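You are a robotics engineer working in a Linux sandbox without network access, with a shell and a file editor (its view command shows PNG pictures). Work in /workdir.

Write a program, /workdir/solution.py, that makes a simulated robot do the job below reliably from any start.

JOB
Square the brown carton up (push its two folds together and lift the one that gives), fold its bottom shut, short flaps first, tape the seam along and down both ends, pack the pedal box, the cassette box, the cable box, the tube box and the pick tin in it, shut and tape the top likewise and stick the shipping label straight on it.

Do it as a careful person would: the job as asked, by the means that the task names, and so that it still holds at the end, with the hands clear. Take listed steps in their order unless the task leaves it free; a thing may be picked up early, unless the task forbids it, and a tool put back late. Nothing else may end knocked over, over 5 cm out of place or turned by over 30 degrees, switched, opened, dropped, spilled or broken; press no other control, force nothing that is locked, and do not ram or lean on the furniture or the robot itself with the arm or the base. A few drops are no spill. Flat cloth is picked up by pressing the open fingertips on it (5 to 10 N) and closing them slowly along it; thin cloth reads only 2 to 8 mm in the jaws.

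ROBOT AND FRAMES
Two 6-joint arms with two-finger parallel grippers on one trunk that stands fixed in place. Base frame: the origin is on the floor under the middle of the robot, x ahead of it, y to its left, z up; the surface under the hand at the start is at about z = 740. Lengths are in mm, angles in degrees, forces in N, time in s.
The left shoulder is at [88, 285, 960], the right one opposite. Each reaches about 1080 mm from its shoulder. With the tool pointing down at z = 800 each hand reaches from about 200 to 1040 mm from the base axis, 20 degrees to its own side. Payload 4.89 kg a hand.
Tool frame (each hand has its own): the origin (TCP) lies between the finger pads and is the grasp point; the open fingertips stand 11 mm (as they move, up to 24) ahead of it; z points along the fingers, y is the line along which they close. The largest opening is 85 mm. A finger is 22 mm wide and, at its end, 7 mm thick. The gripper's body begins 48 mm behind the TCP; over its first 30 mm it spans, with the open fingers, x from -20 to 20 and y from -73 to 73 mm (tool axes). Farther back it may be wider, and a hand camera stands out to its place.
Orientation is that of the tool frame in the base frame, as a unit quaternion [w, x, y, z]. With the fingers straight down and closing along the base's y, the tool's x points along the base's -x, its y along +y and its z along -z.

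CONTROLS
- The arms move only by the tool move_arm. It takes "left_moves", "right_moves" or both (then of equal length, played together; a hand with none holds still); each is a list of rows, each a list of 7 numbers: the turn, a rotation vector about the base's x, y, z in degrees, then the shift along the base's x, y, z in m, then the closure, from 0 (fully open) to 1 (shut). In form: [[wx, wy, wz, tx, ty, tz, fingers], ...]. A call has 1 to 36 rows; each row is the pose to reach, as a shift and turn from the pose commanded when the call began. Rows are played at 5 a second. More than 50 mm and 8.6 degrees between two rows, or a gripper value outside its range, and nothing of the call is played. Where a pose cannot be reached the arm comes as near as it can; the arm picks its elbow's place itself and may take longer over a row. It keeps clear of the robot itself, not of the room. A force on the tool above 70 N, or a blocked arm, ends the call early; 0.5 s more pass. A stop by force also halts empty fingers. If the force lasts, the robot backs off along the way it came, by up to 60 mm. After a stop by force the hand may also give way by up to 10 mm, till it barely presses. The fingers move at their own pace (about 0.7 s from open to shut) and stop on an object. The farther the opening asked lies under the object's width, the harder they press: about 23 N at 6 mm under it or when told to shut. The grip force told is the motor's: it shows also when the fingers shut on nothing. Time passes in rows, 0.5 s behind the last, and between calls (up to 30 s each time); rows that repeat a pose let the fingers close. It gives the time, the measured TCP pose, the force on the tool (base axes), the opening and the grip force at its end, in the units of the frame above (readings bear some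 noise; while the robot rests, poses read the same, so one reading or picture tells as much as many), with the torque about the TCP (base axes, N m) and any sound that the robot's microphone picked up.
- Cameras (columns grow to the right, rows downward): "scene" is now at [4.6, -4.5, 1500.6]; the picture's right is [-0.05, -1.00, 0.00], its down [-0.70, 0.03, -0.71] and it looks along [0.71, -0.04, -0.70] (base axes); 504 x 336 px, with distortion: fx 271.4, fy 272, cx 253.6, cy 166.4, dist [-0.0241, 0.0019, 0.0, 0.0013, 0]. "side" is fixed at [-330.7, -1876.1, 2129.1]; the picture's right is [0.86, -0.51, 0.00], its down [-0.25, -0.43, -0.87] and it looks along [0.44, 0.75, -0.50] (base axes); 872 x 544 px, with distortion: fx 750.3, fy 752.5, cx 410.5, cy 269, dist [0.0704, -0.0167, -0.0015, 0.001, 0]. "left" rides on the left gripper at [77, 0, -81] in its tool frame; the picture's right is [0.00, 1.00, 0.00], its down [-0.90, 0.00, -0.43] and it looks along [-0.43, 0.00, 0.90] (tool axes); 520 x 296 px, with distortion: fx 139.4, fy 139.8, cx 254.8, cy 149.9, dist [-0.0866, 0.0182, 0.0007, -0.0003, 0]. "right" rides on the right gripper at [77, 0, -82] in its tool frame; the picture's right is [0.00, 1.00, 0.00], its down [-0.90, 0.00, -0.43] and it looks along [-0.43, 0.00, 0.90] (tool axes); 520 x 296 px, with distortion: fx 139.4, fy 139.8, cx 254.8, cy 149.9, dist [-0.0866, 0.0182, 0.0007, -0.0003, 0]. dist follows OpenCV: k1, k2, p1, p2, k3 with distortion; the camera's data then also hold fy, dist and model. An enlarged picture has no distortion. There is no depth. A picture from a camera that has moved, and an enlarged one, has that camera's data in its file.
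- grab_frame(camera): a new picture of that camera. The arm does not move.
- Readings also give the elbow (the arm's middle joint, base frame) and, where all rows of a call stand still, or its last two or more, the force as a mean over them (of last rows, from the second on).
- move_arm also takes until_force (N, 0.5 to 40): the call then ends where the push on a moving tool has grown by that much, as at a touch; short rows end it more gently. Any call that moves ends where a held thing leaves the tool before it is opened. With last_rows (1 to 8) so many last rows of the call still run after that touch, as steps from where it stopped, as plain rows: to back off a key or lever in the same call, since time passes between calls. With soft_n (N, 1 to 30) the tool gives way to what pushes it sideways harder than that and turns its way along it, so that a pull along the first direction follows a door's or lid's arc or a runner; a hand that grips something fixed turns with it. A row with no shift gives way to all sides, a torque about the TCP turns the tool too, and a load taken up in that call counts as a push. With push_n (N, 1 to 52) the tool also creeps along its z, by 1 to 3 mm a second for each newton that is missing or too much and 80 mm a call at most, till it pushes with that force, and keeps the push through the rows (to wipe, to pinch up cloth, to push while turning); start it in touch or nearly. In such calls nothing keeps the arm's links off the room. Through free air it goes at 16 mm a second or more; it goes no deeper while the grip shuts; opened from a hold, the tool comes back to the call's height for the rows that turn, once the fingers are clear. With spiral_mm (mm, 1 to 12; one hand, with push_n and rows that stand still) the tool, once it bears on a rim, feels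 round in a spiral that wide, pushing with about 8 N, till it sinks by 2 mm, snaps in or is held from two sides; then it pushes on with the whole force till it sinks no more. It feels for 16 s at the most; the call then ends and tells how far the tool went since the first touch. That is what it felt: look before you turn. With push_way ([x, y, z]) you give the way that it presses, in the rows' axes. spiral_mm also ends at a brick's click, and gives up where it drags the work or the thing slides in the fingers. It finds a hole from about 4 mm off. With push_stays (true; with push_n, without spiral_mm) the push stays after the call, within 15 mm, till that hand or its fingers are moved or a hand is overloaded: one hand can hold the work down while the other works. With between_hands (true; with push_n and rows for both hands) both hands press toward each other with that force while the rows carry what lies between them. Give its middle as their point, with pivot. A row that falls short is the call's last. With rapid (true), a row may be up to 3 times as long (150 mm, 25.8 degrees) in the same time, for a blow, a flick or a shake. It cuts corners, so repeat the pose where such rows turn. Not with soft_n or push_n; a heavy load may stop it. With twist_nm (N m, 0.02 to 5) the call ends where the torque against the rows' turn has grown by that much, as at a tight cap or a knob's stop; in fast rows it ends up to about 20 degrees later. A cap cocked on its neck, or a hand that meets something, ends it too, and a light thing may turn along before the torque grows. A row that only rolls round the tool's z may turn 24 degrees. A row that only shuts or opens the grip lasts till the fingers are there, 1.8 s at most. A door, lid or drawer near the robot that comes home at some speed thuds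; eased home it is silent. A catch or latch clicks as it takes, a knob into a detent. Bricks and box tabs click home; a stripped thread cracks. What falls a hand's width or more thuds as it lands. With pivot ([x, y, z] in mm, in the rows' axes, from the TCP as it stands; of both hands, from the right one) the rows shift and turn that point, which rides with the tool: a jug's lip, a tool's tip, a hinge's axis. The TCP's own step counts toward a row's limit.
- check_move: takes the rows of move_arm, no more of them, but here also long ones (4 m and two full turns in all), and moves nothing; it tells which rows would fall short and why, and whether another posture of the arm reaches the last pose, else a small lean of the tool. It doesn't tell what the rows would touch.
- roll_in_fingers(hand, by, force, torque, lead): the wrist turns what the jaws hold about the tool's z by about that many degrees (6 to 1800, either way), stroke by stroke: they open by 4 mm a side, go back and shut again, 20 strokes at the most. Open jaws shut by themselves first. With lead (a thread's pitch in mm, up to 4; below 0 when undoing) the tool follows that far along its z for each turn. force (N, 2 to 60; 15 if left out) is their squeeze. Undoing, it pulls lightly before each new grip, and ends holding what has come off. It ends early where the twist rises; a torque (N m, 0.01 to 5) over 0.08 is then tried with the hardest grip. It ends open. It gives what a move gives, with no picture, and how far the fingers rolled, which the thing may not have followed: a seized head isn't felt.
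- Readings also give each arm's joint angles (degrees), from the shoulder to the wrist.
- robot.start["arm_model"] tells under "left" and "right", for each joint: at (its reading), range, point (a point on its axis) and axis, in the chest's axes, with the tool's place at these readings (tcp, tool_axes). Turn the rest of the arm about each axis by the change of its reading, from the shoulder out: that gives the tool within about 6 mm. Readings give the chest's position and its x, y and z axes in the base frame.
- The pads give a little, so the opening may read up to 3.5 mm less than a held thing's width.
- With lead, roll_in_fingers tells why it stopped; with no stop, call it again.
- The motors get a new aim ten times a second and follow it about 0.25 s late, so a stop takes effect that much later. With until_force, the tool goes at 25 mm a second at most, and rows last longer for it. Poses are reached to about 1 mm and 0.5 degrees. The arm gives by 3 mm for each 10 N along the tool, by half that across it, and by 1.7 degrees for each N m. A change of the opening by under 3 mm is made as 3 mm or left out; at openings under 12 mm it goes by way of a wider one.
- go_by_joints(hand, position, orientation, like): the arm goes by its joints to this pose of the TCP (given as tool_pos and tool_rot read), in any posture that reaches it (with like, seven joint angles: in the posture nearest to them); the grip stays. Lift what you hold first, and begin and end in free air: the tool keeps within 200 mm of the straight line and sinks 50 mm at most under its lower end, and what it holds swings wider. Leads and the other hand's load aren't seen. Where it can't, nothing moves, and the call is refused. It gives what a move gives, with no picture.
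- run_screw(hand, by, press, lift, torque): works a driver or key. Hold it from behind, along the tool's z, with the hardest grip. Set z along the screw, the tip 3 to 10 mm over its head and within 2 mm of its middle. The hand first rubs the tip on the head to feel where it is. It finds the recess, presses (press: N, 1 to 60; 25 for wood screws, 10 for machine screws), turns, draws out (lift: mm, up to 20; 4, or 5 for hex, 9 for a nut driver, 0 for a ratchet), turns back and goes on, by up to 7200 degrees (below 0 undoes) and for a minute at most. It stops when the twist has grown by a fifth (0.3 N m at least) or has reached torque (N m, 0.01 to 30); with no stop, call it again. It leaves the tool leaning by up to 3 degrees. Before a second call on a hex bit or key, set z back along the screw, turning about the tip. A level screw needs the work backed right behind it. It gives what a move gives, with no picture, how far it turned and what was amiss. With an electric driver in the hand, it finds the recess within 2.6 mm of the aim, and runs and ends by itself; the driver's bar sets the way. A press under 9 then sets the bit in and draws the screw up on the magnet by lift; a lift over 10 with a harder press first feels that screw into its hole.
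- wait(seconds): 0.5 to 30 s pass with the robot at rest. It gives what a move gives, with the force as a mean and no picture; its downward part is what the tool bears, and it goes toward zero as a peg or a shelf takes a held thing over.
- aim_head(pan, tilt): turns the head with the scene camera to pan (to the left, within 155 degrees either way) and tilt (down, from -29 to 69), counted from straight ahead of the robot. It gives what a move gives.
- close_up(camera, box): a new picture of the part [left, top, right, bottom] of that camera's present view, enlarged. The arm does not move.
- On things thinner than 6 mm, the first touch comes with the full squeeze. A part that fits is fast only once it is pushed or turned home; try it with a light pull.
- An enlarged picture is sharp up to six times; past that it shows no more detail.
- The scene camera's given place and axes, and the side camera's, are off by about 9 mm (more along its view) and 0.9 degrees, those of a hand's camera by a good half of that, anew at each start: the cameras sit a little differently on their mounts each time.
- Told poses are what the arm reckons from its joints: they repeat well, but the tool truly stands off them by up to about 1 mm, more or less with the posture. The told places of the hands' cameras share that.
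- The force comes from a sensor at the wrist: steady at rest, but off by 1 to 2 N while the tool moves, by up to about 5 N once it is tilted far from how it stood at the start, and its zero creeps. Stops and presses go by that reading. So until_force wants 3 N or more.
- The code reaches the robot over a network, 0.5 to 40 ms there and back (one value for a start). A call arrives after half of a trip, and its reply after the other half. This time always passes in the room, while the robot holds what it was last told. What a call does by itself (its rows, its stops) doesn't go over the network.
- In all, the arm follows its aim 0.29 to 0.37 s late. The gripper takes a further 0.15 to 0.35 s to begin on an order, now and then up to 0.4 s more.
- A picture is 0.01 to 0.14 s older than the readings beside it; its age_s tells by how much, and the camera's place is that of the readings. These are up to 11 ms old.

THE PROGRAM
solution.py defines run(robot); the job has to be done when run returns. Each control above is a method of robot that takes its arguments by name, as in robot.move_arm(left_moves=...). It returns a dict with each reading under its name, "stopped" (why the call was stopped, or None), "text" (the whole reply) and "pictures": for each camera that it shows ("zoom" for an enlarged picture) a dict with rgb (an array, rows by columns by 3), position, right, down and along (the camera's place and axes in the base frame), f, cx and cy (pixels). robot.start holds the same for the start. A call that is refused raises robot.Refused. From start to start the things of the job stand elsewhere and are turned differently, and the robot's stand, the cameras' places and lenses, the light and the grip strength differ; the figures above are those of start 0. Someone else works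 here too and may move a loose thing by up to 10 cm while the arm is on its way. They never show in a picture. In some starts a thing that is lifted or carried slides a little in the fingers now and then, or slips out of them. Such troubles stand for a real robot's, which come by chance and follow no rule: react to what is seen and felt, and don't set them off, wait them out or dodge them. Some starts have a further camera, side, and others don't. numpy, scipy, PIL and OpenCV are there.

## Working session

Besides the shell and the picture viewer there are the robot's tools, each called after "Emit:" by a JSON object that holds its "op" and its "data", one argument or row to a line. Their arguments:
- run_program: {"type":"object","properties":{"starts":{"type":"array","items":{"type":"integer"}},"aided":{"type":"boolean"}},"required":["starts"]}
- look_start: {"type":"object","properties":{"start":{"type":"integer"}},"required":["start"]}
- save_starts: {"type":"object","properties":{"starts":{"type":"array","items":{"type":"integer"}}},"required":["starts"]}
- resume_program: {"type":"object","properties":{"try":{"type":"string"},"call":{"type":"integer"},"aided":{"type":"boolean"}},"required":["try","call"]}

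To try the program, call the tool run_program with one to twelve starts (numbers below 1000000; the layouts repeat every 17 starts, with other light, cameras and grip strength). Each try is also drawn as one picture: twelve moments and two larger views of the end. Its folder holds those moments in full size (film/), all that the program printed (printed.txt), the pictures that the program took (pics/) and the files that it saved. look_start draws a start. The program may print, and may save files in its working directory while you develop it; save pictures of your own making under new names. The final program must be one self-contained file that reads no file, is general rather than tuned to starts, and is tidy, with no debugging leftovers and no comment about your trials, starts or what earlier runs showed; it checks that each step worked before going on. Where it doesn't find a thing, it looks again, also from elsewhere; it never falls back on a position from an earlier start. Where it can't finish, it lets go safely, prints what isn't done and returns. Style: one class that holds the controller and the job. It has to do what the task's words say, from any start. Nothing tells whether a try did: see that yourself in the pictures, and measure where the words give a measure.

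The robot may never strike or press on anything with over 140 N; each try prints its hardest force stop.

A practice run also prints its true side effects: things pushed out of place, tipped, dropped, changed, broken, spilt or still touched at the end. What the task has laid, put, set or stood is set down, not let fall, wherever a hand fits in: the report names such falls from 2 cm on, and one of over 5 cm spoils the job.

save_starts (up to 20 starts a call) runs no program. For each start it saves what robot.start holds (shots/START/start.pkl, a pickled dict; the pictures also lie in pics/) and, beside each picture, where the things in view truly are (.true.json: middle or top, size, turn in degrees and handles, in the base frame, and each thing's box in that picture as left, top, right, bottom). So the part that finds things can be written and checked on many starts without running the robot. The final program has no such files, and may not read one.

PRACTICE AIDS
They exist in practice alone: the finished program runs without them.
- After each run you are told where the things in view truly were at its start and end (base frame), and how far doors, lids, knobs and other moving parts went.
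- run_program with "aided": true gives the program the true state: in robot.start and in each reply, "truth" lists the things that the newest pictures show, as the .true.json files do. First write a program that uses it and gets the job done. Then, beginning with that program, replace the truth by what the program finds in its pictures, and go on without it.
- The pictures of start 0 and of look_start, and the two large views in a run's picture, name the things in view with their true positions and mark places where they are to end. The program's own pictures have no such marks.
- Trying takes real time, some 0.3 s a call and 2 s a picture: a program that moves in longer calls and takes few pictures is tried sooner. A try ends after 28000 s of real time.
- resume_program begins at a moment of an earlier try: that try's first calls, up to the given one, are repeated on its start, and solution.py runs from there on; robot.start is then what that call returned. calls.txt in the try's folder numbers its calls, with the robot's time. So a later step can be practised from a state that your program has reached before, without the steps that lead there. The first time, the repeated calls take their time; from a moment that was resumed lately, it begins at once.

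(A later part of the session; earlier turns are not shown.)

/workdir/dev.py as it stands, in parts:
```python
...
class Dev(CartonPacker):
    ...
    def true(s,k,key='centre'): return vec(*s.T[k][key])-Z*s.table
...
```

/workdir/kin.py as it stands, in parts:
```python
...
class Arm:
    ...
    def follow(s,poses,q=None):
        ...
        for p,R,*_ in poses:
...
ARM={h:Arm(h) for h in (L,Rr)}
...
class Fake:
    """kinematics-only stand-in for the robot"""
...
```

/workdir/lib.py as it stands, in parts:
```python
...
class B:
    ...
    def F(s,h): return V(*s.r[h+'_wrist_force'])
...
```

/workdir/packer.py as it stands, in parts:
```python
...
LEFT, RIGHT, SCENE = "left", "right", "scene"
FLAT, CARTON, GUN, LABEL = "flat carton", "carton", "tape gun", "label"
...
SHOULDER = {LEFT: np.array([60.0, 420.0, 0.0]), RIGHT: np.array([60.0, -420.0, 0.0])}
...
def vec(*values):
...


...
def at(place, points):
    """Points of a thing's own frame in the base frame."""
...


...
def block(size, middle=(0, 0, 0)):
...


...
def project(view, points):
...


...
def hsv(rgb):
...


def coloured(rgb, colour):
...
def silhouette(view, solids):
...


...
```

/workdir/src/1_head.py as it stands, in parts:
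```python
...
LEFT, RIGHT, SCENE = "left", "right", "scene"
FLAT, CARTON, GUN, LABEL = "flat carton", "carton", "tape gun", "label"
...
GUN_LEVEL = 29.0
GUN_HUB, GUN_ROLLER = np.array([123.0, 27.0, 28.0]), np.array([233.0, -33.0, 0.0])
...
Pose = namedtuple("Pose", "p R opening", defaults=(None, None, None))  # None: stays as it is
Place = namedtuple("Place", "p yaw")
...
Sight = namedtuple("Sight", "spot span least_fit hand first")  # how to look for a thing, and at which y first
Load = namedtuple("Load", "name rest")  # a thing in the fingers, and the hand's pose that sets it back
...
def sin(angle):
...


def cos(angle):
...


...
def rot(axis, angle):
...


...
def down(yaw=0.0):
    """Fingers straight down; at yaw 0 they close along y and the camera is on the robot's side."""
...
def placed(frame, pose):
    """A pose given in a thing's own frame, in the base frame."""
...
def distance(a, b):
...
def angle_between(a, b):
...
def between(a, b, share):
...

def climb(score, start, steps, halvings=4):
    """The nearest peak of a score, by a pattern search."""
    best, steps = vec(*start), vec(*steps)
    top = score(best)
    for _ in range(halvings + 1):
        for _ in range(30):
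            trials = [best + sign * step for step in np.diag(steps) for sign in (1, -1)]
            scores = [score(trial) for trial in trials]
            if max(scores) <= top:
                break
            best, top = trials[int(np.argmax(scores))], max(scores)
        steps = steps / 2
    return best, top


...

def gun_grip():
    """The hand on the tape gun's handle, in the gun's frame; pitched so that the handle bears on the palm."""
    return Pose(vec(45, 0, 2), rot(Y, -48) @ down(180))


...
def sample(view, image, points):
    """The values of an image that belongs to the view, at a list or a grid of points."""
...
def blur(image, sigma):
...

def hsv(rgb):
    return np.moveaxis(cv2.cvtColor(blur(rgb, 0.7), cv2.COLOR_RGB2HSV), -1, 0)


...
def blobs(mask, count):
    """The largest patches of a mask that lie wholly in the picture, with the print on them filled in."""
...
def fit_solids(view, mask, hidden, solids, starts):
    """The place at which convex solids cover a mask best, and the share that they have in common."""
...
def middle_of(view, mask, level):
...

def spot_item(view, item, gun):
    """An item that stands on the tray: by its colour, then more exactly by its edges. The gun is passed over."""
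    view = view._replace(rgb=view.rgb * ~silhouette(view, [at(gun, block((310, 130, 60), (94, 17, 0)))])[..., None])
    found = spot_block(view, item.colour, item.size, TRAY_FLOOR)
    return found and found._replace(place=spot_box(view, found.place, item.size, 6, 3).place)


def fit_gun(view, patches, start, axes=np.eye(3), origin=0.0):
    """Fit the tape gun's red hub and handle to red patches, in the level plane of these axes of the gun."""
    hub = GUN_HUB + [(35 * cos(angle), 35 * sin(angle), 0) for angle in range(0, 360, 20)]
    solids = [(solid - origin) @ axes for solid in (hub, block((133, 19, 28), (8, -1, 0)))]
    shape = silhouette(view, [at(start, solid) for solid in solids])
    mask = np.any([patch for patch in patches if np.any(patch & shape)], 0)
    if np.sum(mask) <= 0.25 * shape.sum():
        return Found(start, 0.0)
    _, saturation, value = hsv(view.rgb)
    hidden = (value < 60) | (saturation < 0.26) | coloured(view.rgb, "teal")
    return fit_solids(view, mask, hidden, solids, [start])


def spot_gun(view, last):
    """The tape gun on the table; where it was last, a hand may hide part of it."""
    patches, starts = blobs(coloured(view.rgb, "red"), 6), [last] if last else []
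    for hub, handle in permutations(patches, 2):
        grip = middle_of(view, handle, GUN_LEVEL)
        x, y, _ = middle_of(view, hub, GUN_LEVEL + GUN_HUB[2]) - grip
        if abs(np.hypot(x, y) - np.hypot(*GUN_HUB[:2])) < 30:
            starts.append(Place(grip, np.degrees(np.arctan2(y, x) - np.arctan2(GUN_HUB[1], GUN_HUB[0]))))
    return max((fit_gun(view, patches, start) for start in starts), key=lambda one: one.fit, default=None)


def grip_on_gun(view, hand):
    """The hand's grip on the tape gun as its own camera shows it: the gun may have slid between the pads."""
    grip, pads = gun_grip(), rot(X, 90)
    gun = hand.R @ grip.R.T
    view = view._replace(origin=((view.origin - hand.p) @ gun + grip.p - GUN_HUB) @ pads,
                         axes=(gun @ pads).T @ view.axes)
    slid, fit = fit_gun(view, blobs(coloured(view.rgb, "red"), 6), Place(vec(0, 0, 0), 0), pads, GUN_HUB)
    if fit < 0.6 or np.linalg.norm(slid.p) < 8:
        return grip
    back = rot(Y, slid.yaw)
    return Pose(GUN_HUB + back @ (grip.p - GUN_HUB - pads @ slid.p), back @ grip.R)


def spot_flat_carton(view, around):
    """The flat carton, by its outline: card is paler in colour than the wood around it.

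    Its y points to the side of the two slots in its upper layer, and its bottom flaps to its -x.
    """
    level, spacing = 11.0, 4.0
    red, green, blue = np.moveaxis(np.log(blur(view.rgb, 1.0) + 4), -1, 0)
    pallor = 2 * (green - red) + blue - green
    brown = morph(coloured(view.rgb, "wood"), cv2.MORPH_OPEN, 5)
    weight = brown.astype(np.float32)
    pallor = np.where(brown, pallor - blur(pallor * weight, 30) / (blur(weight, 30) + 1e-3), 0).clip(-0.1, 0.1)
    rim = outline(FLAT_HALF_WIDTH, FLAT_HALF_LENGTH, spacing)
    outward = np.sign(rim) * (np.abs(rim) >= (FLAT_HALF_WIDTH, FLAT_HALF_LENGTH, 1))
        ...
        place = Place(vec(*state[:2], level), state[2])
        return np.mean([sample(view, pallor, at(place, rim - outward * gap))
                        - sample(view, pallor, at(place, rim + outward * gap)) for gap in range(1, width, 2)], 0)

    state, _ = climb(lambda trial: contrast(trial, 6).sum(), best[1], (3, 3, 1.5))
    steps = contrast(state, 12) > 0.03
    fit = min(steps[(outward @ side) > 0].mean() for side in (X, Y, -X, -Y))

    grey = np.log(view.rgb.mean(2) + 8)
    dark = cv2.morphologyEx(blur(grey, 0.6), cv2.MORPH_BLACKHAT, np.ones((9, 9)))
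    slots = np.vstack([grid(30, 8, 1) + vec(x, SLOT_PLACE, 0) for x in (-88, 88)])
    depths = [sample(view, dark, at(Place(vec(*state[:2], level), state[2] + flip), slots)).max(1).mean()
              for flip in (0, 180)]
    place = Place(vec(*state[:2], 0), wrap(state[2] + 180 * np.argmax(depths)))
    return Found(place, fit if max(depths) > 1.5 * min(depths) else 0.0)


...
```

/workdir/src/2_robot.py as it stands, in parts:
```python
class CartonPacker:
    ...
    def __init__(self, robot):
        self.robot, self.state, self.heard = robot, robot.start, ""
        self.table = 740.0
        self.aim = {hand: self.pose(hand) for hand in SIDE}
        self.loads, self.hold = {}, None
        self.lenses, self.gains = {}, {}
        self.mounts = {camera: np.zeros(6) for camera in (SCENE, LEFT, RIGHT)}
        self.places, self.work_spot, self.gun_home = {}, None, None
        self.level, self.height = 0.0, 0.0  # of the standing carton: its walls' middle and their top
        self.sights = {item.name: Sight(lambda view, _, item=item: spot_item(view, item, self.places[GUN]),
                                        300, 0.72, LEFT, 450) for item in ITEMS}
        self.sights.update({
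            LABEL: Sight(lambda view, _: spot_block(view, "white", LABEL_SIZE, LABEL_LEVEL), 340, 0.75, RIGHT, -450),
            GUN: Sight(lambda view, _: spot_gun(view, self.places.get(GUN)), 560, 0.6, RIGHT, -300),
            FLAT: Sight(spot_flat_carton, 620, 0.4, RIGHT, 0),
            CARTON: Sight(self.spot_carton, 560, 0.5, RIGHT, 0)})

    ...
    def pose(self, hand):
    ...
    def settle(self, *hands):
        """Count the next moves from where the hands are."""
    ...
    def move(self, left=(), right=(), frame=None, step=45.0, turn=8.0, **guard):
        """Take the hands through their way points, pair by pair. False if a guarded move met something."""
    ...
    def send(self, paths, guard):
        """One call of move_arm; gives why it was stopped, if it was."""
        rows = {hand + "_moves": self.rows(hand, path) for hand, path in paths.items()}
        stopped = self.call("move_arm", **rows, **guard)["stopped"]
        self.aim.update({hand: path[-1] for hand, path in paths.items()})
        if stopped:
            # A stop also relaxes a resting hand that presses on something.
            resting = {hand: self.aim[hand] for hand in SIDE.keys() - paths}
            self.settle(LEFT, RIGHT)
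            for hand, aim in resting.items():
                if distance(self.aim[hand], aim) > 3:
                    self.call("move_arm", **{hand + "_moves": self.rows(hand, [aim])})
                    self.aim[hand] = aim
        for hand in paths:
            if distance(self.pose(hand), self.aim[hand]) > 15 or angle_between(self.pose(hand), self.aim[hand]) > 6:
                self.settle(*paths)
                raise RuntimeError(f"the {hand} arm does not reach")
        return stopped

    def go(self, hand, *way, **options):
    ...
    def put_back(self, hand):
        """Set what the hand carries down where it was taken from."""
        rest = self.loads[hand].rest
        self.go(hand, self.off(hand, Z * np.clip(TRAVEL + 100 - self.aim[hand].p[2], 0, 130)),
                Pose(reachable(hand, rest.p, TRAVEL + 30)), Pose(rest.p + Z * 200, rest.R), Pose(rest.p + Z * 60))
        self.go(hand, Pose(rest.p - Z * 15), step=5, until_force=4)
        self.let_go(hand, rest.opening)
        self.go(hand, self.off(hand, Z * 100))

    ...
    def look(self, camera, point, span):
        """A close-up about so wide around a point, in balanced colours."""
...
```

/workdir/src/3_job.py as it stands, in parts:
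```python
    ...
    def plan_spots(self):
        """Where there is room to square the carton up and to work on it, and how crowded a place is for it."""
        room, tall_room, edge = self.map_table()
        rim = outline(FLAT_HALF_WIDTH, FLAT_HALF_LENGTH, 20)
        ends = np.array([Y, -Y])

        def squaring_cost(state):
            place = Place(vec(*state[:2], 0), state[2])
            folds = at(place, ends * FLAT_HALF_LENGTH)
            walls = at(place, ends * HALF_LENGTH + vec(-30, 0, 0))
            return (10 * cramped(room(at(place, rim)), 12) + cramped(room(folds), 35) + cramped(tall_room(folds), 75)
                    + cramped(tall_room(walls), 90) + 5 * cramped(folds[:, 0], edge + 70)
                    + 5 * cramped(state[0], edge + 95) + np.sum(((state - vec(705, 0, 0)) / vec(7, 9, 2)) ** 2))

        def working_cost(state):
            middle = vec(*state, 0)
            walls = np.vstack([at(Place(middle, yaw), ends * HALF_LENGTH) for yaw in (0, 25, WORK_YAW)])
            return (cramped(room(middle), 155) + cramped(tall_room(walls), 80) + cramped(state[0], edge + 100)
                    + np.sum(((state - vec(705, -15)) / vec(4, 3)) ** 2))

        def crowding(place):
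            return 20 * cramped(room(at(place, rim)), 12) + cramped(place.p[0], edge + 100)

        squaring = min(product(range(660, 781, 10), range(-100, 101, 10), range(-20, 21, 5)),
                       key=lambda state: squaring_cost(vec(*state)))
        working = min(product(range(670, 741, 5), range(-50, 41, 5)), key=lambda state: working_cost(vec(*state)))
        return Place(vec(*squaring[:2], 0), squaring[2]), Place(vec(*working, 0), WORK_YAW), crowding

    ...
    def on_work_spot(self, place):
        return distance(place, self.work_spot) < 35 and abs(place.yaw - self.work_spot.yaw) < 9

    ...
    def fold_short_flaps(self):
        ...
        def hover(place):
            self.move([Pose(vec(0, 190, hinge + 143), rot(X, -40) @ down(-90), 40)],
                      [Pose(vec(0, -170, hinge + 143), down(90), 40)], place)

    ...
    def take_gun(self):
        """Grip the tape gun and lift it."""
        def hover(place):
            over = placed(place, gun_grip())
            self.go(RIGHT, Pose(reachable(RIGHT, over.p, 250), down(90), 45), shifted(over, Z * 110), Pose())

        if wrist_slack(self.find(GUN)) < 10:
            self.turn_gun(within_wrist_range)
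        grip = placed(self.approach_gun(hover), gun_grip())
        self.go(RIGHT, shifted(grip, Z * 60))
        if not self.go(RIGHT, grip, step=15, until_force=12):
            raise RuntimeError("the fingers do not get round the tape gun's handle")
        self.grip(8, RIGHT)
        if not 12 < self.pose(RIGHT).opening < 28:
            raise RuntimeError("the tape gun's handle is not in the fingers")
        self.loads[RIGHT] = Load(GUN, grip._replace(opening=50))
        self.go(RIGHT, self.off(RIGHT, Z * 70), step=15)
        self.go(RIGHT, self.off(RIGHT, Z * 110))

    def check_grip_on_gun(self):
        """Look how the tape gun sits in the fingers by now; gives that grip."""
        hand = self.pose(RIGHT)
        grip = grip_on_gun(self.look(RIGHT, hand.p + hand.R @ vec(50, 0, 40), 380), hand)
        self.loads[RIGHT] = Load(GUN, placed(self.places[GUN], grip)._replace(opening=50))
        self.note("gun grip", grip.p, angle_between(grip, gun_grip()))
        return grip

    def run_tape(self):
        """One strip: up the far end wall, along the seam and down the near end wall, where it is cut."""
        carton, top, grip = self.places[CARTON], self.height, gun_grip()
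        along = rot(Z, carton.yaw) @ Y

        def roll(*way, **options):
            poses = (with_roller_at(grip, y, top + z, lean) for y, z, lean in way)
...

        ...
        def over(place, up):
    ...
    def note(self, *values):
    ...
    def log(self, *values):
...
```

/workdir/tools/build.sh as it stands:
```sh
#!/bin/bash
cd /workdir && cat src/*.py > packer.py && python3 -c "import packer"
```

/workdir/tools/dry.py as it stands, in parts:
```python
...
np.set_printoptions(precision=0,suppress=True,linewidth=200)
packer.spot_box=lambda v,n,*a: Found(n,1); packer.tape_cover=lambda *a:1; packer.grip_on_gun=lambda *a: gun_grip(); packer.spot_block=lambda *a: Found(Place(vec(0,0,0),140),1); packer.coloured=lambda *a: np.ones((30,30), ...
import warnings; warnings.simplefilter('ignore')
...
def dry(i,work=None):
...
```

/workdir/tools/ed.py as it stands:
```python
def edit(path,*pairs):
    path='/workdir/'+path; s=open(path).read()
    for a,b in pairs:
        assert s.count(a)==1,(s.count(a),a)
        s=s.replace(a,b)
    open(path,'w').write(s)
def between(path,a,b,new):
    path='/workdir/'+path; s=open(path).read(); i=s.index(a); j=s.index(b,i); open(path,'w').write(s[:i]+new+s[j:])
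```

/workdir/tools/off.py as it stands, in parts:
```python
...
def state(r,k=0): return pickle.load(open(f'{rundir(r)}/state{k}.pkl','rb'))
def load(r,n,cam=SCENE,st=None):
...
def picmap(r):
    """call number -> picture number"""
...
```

```bash
cd /workdir; nproc; free -g
```

```text
plan A)
2
               total        used        free      shared  buff/cache   available
Mem:               3           0           3           0           0           3
Swap:              0           0           0
```

```bash
cd /workdir && grep -H -i "left the tool\|SLIP\|thud" runs/05[4-9]*/printed.txt runs/06*/printed.txt | cut -c1-260; ls runs/066_start40 runs/066_start40/film; grep -n "let fall\|side effect" -A3 runs/066_start40/printed.txt | head -30
```

```text
runs/054_start0/printed.txt:[10] STOP stopped in row 18 (right hand): the held thing left the tool; the commanded pose is now the measured one
runs/054_start0/printed.txt:[10] heard: thud
runs/054_start0/printed.txt:RuntimeError: stopped in row 18 (right hand): the held thing left the tool; the commanded pose is now the measured one
runs/056_start0/printed.txt:[183] STOP stopped in row 2 (left hand): the held thing left the tool; the commanded pose is now the measured one
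runs/056_start0/printed.txt:RuntimeError: stopped in row 2 (left hand): the held thing left the tool; the commanded pose is now the measured one
runs/057_start0/printed.txt:[143] STOP stopped in row 2 (left hand): the held thing left the tool; the commanded pose is now the measured one
runs/057_start0/printed.txt:[220] STOP stopped in row 7 (left hand): the held thing left the tool; the commanded pose is now the measured one
runs/057_start0/printed.txt:[220] heard: thud
runs/057_start0/printed.txt:RuntimeError: stopped in row 7 (left hand): the held thing left the tool; the commanded pose is now the measured one
runs/058_start0/printed.txt:[35] STOP stopped in row 7 (left hand): the held thing left the tool; the commanded pose is now the measured one
runs/058_start0/printed.txt:[35] heard: thud
runs/058_start0/printed.txt:the cassette box slipped out of the fingers
runs/060_start36/printed.txt:[317] STOP stopped in row 2 (left hand): the held thing left the tool; the commanded pose is now the measured one
runs/060_start37/printed.txt:[161] STOP stopped in row 2 (left hand): the held thing left the tool; the commanded pose is now the measured one
runs/060_start37/printed.txt:[238] STOP stopped in row 6 (left hand): the held thing left the tool; the commanded pose is now the measured one
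runs/060_start37/printed.txt:[238] heard: thud
runs/060_start37/printed.txt:the cassette box slipped out of the fingers
runs/061_start39/printed.txt:[290] STOP stopped in row 5 (right hand): the held thing left the tool; the commanded pose is now the measured one
runs/061_start39/printed.txt:[290] t=483 SLIP {'right': 'tape gun'} ([ 601.7 -341.2  100.4]) since 2.1
runs/061_start39/printed.txt:    raise LookupError(f"the {self.loads.pop(hand)} slipped out of the fingers")
runs/061_start39/printed.txt:LookupError: the tape gun slipped out of the fingers
runs/061_start42/printed.txt:[163] STOP stopped in row 2 (left hand): the held thing left the tool; the commanded pose is now the measured one
runs/061_start42/printed.txt:[163] t=253 SLIP {'right': 'tape gun'} ([515.8 147.2 296.3]) since 47.2
runs/061_start42/printed.txt:[346] STOP stopped in row 2 (left hand): the held thing left the tool; the commanded pose is now the measured one
runs/061_start42/printed.txt:[346] t=613 SLIP {'right': 'tape gun'} ([529.1 163.  208.5]) since 52.4
runs/063_start42/printed.txt:[41] STOP stopped in row 2 (left hand): the held thing left the tool; the commanded pose is now the measured one
runs/063_start42/printed.txt:[41] t=252 SLIP {'right': 'tape gun'} ([515.9 146.9 297.7]) since 47.5
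runs/066_start40/printed.txt:[163] STOP stopped in row 2 (left hand): the held thing left the tool; the commanded pose is now the measured one
runs/066_start40/printed.txt:[163] t=251 SLIP (tape gun) ([498.9 141.4 280.2]) since 55.4
runs/066_start40/printed.txt:[238] STOP stopped in row 17 (left hand): the held thing left the tool; the commanded pose is now the measured one
runs/066_start40/printed.txt:[238] t=391 heard: thud
runs/066_start40/printed.txt:[238] t=391 SLIP (pedal box) ([719.5  11.9 275.7]) since 6.5
runs/066_start40/printed.txt:Trying again: the pedal box slipped out of the fingers.
runs/066_start43/printed.txt:[86] STOP stopped in row 2 (left hand): the held thing left the tool; the commanded pose is now the measured one
runs/066_start48/printed.txt:[180] STOP stopped in row 2 (left hand): the held thing left the tool; the commanded pose is now the measured one
runs/066_start48/printed.txt:[180] t=287 SLIP (tape gun) ([489.9 160.9 274.8]) since 52.2
runs/066_start48/printed.txt:[202] STOP stopped in row 12 (left hand): the held thing left the tool; the commanded pose is now the measured one
runs/066_start48/printed.txt:[245] STOP stopped in row 10 (left hand): the held thing left the tool; the commanded pose is now the measured one
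runs/066_start48/printed.txt:[245] t=402 SLIP (tape gun) ([ 653.5 -150.4  347.4]) since 58.2
runs/066_start40:
calls.txt
film
film.png
notes.txt
pics
printed.txt
solution.py
state0.pkl
state1.pkl
state2.pkl
state3.pkl
state4.pkl

runs/066_start40/film:
00_0s.png
01_25s.png
02_45s.png
03_74s.png
04_98s.png
05_130s.png
06_155s.png
07_204s.png
08_255s.png
09_326s.png
10_406s.png
11_480s.png
```

View /workdir/start0/pics/000_scene.png

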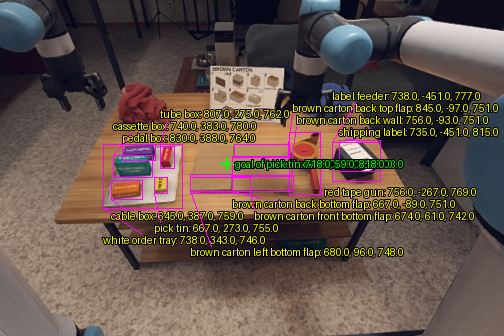

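```bash
cd /workdir; ls shots | tr '\n' ' '; ls shots/$(ls shots | head -1)/ shots/$(ls shots | head -1)/pics; cat > tmp/pur.py <<'E'
import sys; sys.path.insert(0,'tools')
from off import *
for d in sorted(glob.glob('runs/06[0156]_start*')):
    r=os.path.basename(d)
    try: st=state(r)
    except Exception: continue
    pm=picmap(r)
    # a scene close-up of the tray and of the feeder
    out=[]
    for name in ('pedal box',LABEL):
        pl=st['places'][name]
        best=None
        for c,n in sorted(pm.items())[:70]:
            v=load(r,n,SCENE,st)
            if v.origin[2]<700 or v.f<500: continue
            px=project(v,pl.p)
            if np.all(abs(px-v.centre*0-vec(*v.rgb.shape[1::-1])/2)<90): best=v; break
        if best is None: continue
        h,s,val=hsv(best.rgb); m=coloured(best.rgb,'purple')
        m&=silhouette(best,[at(pl,block((110,55,40)) if name!=LABEL else block((220,160,150),(0,0,0)))])
        out.append(f'{name[:5]} n={m.sum()} '+(' '.join(str(np.percentile(a[m],[5,50,95]).round(2)*k) for a,k in((h,1),(s,100),(val,1))) if m.sum()>50 else ''))
    print(r,*out)
E
python tmp/pur.py
```

```text
0 1 10 11 12 13 14 15 16 2 3 4 5 6 7 8 9 shots/0/:
pics
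start.pkl

shots/0/pics:
000_left.json
000_left.png
000_left.true.json
000_right.json
000_right.png
000_right.true.json
000_scene.json
000_scene.png
000_scene.true.json
000_side.json
000_side.png
000_side.true.json
060_start34 pedal n=1939 [262.7 270.7 272. ] [28. 60. 62.] [ 82.4 163.8 205.9] label n=3979 [247.1 261.9 275.2] [21. 27. 59.] [29.  39.8 47.9]
060_start35 pedal n=11861 [262.  267.6 270.4] [32. 63. 67.] [ 76.4 156.3 168.9] label n=19223 [245.9 253.6 268.7] [23. 30. 60.] [30.4 40.8 50.5]
060_start36 pedal n=14447 [255.3 265.9 268.6] [35. 62. 63.] [ 82.5 168.3 177.4] label n=1711 [245.3 251.3 284.1] [21. 31. 56.] [33.3 40.6 51.8]
060_start37 pedal n=1378 [256.2 268.7 270.8] [30. 58. 65.] [ 80.4 157.9 177.7] label n=12737 [246.  256.8 270.8] [20. 26. 57.] [28.8 37.9 49.3]
061_start39 pedal n=2895 [258.8 267.2 272.1] [30. 61. 65.] [ 76.7 154.3 194.6] label n=16072 [245.8 252.9 281.1] [21. 43. 62.] [29.  33.7 48.6]
061_start40 pedal n=1973 [257.4 265.9 268. ] [27. 59. 65.] [ 73.3 150.1 187.5] label n=18621 [246.  253.3 264.6] [21. 26. 58.] [31.1 45.1 50.8]
061_start42 pedal n=10491 [257.7 267.8 271.2] [33. 62. 64.] [ 82.5 156.3 167.5] label n=16910 [246.1 255.8 273. ] [24. 37. 62.] [29.1 35.6 45.2]
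061_start44 pedal n=2114 [263.9 270.1 271.9] [26. 59. 63.] [ 81.3 164.9 200.8] label n=3758 [246.3 258.4 273.2] [21. 30. 61.] [28.9 38.8 49. ]
066_start40 pedal n=1932 [257.5 266.  268. ] [28. 59. 65.] [ 72.9 150.2 185.9] label n=5099 [245.9 251.4 261.4] [21. 28. 59.] [30.7 45.1 51.1]
066_start43 pedal n=2994 [261.1 266.  268.5] [29. 58. 63.] [ 72.5  93.2 176.4] label n=2913 [245.6 250.1 285.4] [24. 30. 59.] [29.8 41.8 50.4]
066_start48 pedal n=2050 [258.7 265.6 268.1] [26. 57. 64.] [ 71.4 145.9 189.3] label n=4401 [245.8 252.3 264.5] [22. 31. 61.] [30.6 41.7 49.7]
```

```bash
cd /workdir && cat > tmp/e1.py <<'E'
import sys; sys.path.insert(0,'tools')
from ed import *
H,Rb,J='src/1_head.py','src/2_robot.py','src/3_job.py'
between(H,'def fit_gun(','def spot_flat_carton(','''def spot_gun(view, last):
    """The tape gun on the table, by its red hub and handle; where it was last, a hand may hide part of it."""
    patches, starts = blobs(coloured(view.rgb, "red"), 6), [last] if last else []
    for hub, handle in permutations(patches, 2):
        grip = middle_of(view, handle, GUN_LEVEL)
        x, y, _ = middle_of(view, hub, GUN_LEVEL + GUN_HUB[2]) - grip
        if abs(np.hypot(x, y) - np.hypot(*GUN_HUB[:2])) < 30:
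            starts.append(Place(grip, np.degrees(np.arctan2(y, x) - np.arctan2(GUN_HUB[1], GUN_HUB[0]))))
    _, saturation, value = hsv(view.rgb)
    hidden = (value < 60) | (saturation < 0.26) | coloured(view.rgb, "teal")
    solids, found = [GUN_HUB + ring(35), block((133, 19, 28), (8, -1, 0))], []
    for start in starts:
        shape = silhouette(view, [at(start, solid) for solid in solids])
        mask = np.any([patch for patch in patches if np.any(patch & shape)], 0)
        if np.sum(mask) > 0.25 * shape.sum():
            found.append(fit_solids(view, mask, hidden, solids, [start]))
    return max(found, key=lambda one: one.fit, default=None)


def hub_offset(view, hand):
    """How far the held gun's hub is shifted and pitched from its due place, by the dark groove round it."""
    dark, grip = grooves(view.rgb[..., 0]).clip(0, 0.4), gun_grip()

    def along_groove(image, offset):
        points = GUN_HUB + offset[:3] + ring(35) @ rot(Y, offset[3]).T
        return sample(view, image, hand.p + (points - grip.p) @ grip.R @ hand.R.T)

    soft, sharp = blur(dark, 2.5), blur(dark, 0.8)
    starts = sorted((vec(x, 0, z, 0) for x, z in product(range(-30, 31, 3), range(-45, 25, 3))),
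                    key=lambda offset: -along_groove(soft, offset).mean())
    offset, _ = max((climb(lambda trial: along_groove(sharp, trial).mean(), start, (2, 2, 2, 2))
                     for start in starts[:8]), key=lambda result: result[1])
    return offset * (np.mean(along_groove(sharp, offset) > 0.08) > 0.85)


''')
edit(H,('''def climb(''','''def ring(radius):
    return np.array([(radius * cos(angle), radius * sin(angle), 0) for angle in range(0, 360, 6)])


def climb('''),
('''def hsv(rgb):''','''def grooves(grey):
    """How much darker thin lines are than what lies beside them."""
    return cv2.morphologyEx(blur(np.log(grey + 8), 0.6), cv2.MORPH_BLACKHAT, np.ones((9, 9)))


def hsv(rgb):'''),
('''    grey = np.log(view.rgb.mean(2) + 8)
    dark = cv2.morphologyEx(blur(grey, 0.6), cv2.MORPH_BLACKHAT, np.ones((9, 9)))
''','''    dark = grooves(view.rgb.mean(2))
'''),
('''def gun_grip():
    """The hand on the tape gun's handle, in the gun's frame; pitched so that the handle bears on the palm."""
    return Pose(vec(45, 0, 2), rot(Y, -48) @ down(180))
''','''def gun_grip(slide=(0, 0, 0, 0)):
    """The hand on the tape gun's handle, in the gun's frame; pitched so that the handle bears on the palm.

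    The gun may have slid between the pads, by a shift of its hub and a pitch about it.
    """
    x, _, z, pitch = slide
    return Pose(GUN_HUB + rot(Y, -pitch) @ (vec(45 - x, 0, 2 - z) - GUN_HUB), rot(Y, -48 - pitch) @ down(180))
'''),
('''def spot_item(view, item, gun):
    """An item that stands on the tray: by its colour, then more exactly by its edges. The gun is passed over."""
    view = view._replace(rgb=view.rgb * ~silhouette(view, [at(gun, block((310, 130, 60), (94, 17, 0)))])[..., None])
    found''','''def without_tools(view, places):
    """The view with the tape gun and the label's feeder blacked out, which have the colours of items."""
    tools = [at(places[GUN], block((310, 130, 60), (94, 17, 0))), at(places[LABEL], block((190, 120, 80), -Z * 37))]
    return view._replace(rgb=view.rgb * ~silhouette(view, tools)[..., None])


def spot_item(view, item):
    """An item that stands on the tray: by its colour, then more exactly by its edges."""
    found'''))
edit(Rb,('''Sight(lambda view, _, item=item: spot_item(view, item, self.places[GUN]),
                                        300''','''Sight(lambda view, _, item=item: spot_item(without_tools(view, self.places), item),
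                                        300'''),
('self.places, self.work_spot, self.gun_home = {}, None, None','self.places, self.work_spot, self.gun_home, self.first_hub = {}, None, None, None'),
('''        for hand in paths:
            if distance(self.pose(hand), self.aim[hand]) > 15 or angle_between(self.pose(hand), self.aim[hand]) > 6:
                self.settle(*paths)
                raise RuntimeError(f"the {hand} arm does not reach")
''','''        if any(distance(self.pose(hand), self.aim[hand]) > 15 or angle_between(self.pose(hand), self.aim[hand]) > 6
               for hand in paths):
            self.settle(*paths)
            raise RuntimeError("a pose is out of reach")
'''),
('''Pose(rest.p + Z * 200, rest.R), Pose(rest.p + Z * 60))
        self.go(hand, Pose(rest.p - Z * 15), step=5, until_force=4)
''','''Pose(rest.p + Z * 200, rest.R))
        if self.go(hand, Pose(rest.p + Z * 40), step=20, until_force=12):
            self.go(hand, Pose(rest.p - Z * 15), step=5, until_force=4)
'''))
between(J,'    def check_grip_on_gun(','    def run_tape(','''    def look_at_hub(self):
        hand = self.pose(RIGHT)
        return hub_offset(self.look(RIGHT, hand.p + hand.R @ vec(50, 0, 40), 380), hand)

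    def check_grip_on_gun(self):
        """Look how the tape gun sits in the fingers by now; gives that grip."""
        slide = self.look_at_hub() - self.first_hub
        grip = gun_grip(slide * (np.hypot(slide[0], slide[2]) > 5 or abs(slide[3]) > 3))
        self.loads[RIGHT] = Load(GUN, placed(self.places[GUN], grip)._replace(opening=50))
        self.note("gun grip", self.first_hub, slide)
        return grip

''')
edit(J,('''        self.loads[RIGHT] = Load(GUN, grip._replace(opening=50))
''','''        self.loads[RIGHT], self.first_hub = Load(GUN, grip._replace(opening=50)), self.look_at_hub()
'''),
('product(range(670, 741, 5), range(-50, 41, 5))','product(range(670, 716, 5), range(-50, 11, 5))'),
('''            self.move([Pose(vec(0, 190, hinge + 143), rot(X, -40) @ down(-90), 40)],
                      [Pose(vec(0, -170, hinge + 143), down(90), 40)], place)''','''            self.move([Pose(vec(0, 190, hinge + 130), rot(X, -40) @ down(-90), 40)],
                      [Pose(vec(0, -150, hinge + 120), down(90), 40)], place)'''),
('''        return distance(place, self.work_spot) < 35 and abs(place.yaw - self.work_spot.yaw) < 9''',
'''        return (distance(place, self.work_spot) < 35 and abs(place.yaw - self.work_spot.yaw) < 9
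                and np.all(place.p[:2] < (730, 25)))'''))
edit('tools/dry.py',('packer.grip_on_gun=lambda *a: gun_grip()','packer.hub_offset=lambda *a: np.zeros(4)'))
E
python tmp/e1.py && bash tools/build.sh && grep -n "find(LABEL)\|find(GUN)" src/2_robot.py; python tools/dry.py "[(i,) for i in range(17)]+[(0,w) for w in ((730,25),(730,-60),(645,25),(645,-75),(690,25))]"; python - <<'E'
import json
for t in json.load(open('/workdir/shots/0/pics/000_scene.true.json')):
    if 'label' in t['name'] or 'gun' in t['name'] or 'tray' in t['name']: print(t)
E
```

```text
253:        self.find(GUN)
280:        gun, label = self.find(GUN), self.find(LABEL)
290:        label = self.find(LABEL)
0 [705. -15.] br 0 t 555 
     run_tape/roll armgap 49
1 [705. -15.] br -11 t 592 
     run_tape/roll armgap 49
2 [705. -10.] br 0 t 540 
     run_tape/roll armgap 45
3 [705. -15.] br -25 t 594 
     run_tape/roll armgap 49
4 [705. -15.] br -18 t 587 
     run_tape/roll armgap 49
5 [705. -15.] br 0 t 542 
     run_tape/roll armgap 49
6 [705. -15.] br -18 t 592 
     run_tape/roll armgap 49
7 [705. -15.] br -10 t 592 
     run_tape/roll armgap 49
8 [705. -15.] br -9 t 603 
     run_tape/roll armgap 49
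9 [690.  10.] br 0 t 542 
     run_tape/roll armgap 29; lay_strip/run_tape armgap 50
10 [700.  -5.] br -8 t 592 
     run_tape/roll armgap 41
11 [705. -15.] br -19 t 592 
     run_tape/roll armgap 49
12 [705. -15.] br -15 t 595 
     run_tape/roll armgap 49
13 [705. -15.] br -17 t 592 
     run_tape/roll armgap 49
14 [695.   0.] br -8 t 620 
     run_tape/roll armgap 37
15 [705. -15.] br 0 t 557 
     run_tape/roll armgap 49
16 [705. -15.] br 0 t 553 
     run_tape/roll armgap 49
0 [705. -15.]                       ~~~~^^^^
  File "/workdir/packer.py", line 1203, in shut
    self.fold_short_flaps()
    ~~~~~~~~~~~~~~~~~~~~~^^
  File "/workdir/packer.py", line 1156, in fold_short_flaps
    carton = self.approach_carton(hover, LEFT, RIGHT)
  File "/workdir/packer.py", line 1115, in approach_carton
    raise RuntimeError("the carton has been moved")
RuntimeError: the carton has been moved

br 0 t 88 
     
0 [705. -15.]                       ~~~~^^^^
  File "/workdir/packer.py", line 1203, in shut
    self.fold_short_flaps()
    ~~~~~~~~~~~~~~~~~~~~~^^
  File "/workdir/packer.py", line 1156, in fold_short_flaps
    carton = self.approach_carton(hover, LEFT, RIGHT)
  File "/workdir/packer.py", line 1115, in approach_carton
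    raise RuntimeError("the carton has been moved")
RuntimeError: the carton has been moved

br 0 t 88 
     square_up/overfold l j3 0; square_up/overfold l reach -12
0 [705. -15.]                       ~~~~^^^^
  File "/workdir/packer.py", line 1203, in shut
    self.fold_short_flaps()
    ~~~~~~~~~~~~~~~~~~~~~^^
  File "/workdir/packer.py", line 1156, in fold_short_flaps
    carton = self.approach_carton(hover, LEFT, RIGHT)
  File "/workdir/packer.py", line 1115, in approach_carton
    raise RuntimeError("the carton has been moved")
RuntimeError: the carton has been moved

br 0 t 88 
     
0 [705. -15.] br 0 t 558 
     
0 [705. -15.]                       ~~~~^^^^
  File "/workdir/packer.py", line 1203, in shut
    self.fold_short_flaps()
    ~~~~~~~~~~~~~~~~~~~~~^^
  File "/workdir/packer.py", line 1156, in fold_short_flaps
    carton = self.approach_carton(hover, LEFT, RIGHT)
  File "/workdir/packer.py", line 1115, in approach_carton
    raise RuntimeError("the carton has been moved")
RuntimeError: the carton has been moved

br 0 t 88 
     Traceback (most recent call last):
  File "<stdin>", line 3, in <module>
TypeError: string indices must be integers, not 'str'
```

```bash
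cd /workdir && cat > tmp/e2.py <<'E'
import sys; sys.path.insert(0,'tools')
from ed import *
H,Rb,J='src/1_head.py','src/2_robot.py','src/3_job.py'
edit(J,('''        return (distance(place, self.work_spot) < 35 and abs(place.yaw - self.work_spot.yaw) < 9
                and np.all(place.p[:2] < (730, 25)))''','''        return distance(place, self.work_spot) < 24 and abs(place.yaw - self.work_spot.yaw) < 8'''))
E
python tmp/e2.py && bash tools/build.sh; python tools/dry.py "[(0,w) for w in ((729,-15),(729,10),(705,10),(690,32),(670,10),(650,-50))]"; python - <<'E'
import json
j=json.load(open('/workdir/shots/0/pics/000_scene.true.json'))
for t in (j if isinstance(j,list) else j.get('things') or list(j.values())[0]):
    if 'label' in t['name'] or 'gun' in t['name'] or 'tray' in t['name']: print(t)
E
```

```text
0 [705. -15.] br 0 t 556 
     run_tape/roll armgap 48; pack_item/stow l reach -6; pack_item/stow l j3 -18
0 [705. -15.] br 0 t 556 
     run_tape/roll armgap 32
0 [705. -15.] br 0 t 555 
     run_tape/roll armgap 30
0 [705. -15.] br 0 t 555 
     run_tape/roll armgap 12; lay_strip/run_tape armgap 33; run_tape/park armgap 39
0 [705. -15.] br 0 t 555 
     run_tape/roll armgap 29; lay_strip/run_tape armgap 49
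0 [705. -15.] br 0 t 556 
     
{'name': 'shipping label', 'centre': [735.0, -451.0, 815.0], 'size': [70.0, 160.0, 0.0], 'yaw': -74.0, 'tilt': 0, 'foot_top_z': [814.0, 816.0], 'box': [339, 140, 380, 171]}
{'name': 'red tape gun', 'centre': [756.0, -267.0, 769.0], 'size': [307.0, 125.0, 58.0], 'yaw': -5.0, 'tilt': 0, 'foot_top_z': [740.0, 798.0], 'handles': [[661.0, -276.0, 769.0]], 'box': [289, 132, 320, 194]}
{'name': 'white order tray', 'centre': [738.0, 343.0, 746.0], 'size': [240.0, 300.0, 12.0], 'yaw': -87.0, 'tilt': 0, 'foot_top_z': [740.0, 752.0], 'box': [103, 144, 182, 208]}
{'name': 'label feeder', 'centre': [738.0, -451.0, 777.0], 'size': [120.0, 118.0, 75.0], 'yaw': -74.0, 'tilt': 0, 'foot_top_z': [740.0, 815.0], 'box': [332, 142, 380, 181]}
```

```bash
cd /workdir && cat > tmp/rch.py <<'E'
import sys; sys.path[:0]=['/workdir','/workdir/tools']
import kin
from packer import *
A=kin.ARM[LEFT]; F=kin.Fake(); print(A.__dict__.keys())
q0=F.q[LEFT]; p0,R0=F.pose[LEFT]
for z in (40,150,215,240,275,330):
    out=[]
    for az,yaw in ((-35,50),(-35,-40),(0,0),(0,50)):
        q=q0.copy(); last=None
        way=[between(Pose(p0,R0,0),Pose(SHOULDER[LEFT]+rot(Z,az)@X*650+Z*(740+z),down(yaw),0),s) for s in np.linspace(0,1,15)]
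        for w in way: q,e,m=A.follow([(w.p,w.R)],q)[0]
        for r in range(650,1100,5):
            q,e,m=A.follow([(SHOULDER[LEFT]+rot(Z,az)@X*r+Z*(740+z),down(yaw))],q)[0]
            if e>1 or m.min()<2: break
            last=r
        out.append(last)
    print(z,out)
import pickle
s=pickle.load(open('shots/0/start.pkl','rb')); print([j['range'] for j in s['arm_model']['left']['joints']] if 'joints' in s['arm_model']['left'] else s['arm_model']['left'])
E
python tmp/rch.py 2>&1 | cut -c1-600
```

```text
dict_keys(['at', 'rng', 'pt', 'ax', 'tcp', 'R0'])
40 [920, 920, 920, 920]
150 [905, 905, 905, 905]
215 [890, 890, 890, 890]
240 [880, 880, 880, 880]
275 [870, 870, 870, 870]
330 [845, 845, 845, 845]
{'at': [-11.81, 14.2, 0.0, 82.96, 97.17, 89.99, -11.81], 'range': [[-170.0, 170.0], [-95.0, 112.0], [0.0, 0.0], [2.0, 164.0], [-66.0, 273.0], [-170.0, 170.0], [-175.0, 175.0]], 'point': [[60.0, 420.0, 0.0], [88.2, 284.9, 0.0], [88.2, 284.9, 0.0], [163.5, 434.5, 412.0], [544.2, 514.1, 363.2], [570.2, 389.8, 363.2], [668.1, 410.2, 263.2]], 'axis': [[0.0, 0.0, -1.0], [-0.2047, 0.9788, 0.0], [0.0, 0.0, 0.0], [-0.2047, 0.9788, 0.0], [0.2047, -0.9788, 0.0], [0.9788, 0.2047, 0.0003], [-0.0003, 0.0001, 1.0]], 'slides': [False, False, False, False, False, False, False], 'tcp': [668.1, 410.2, 121.1], 't
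```

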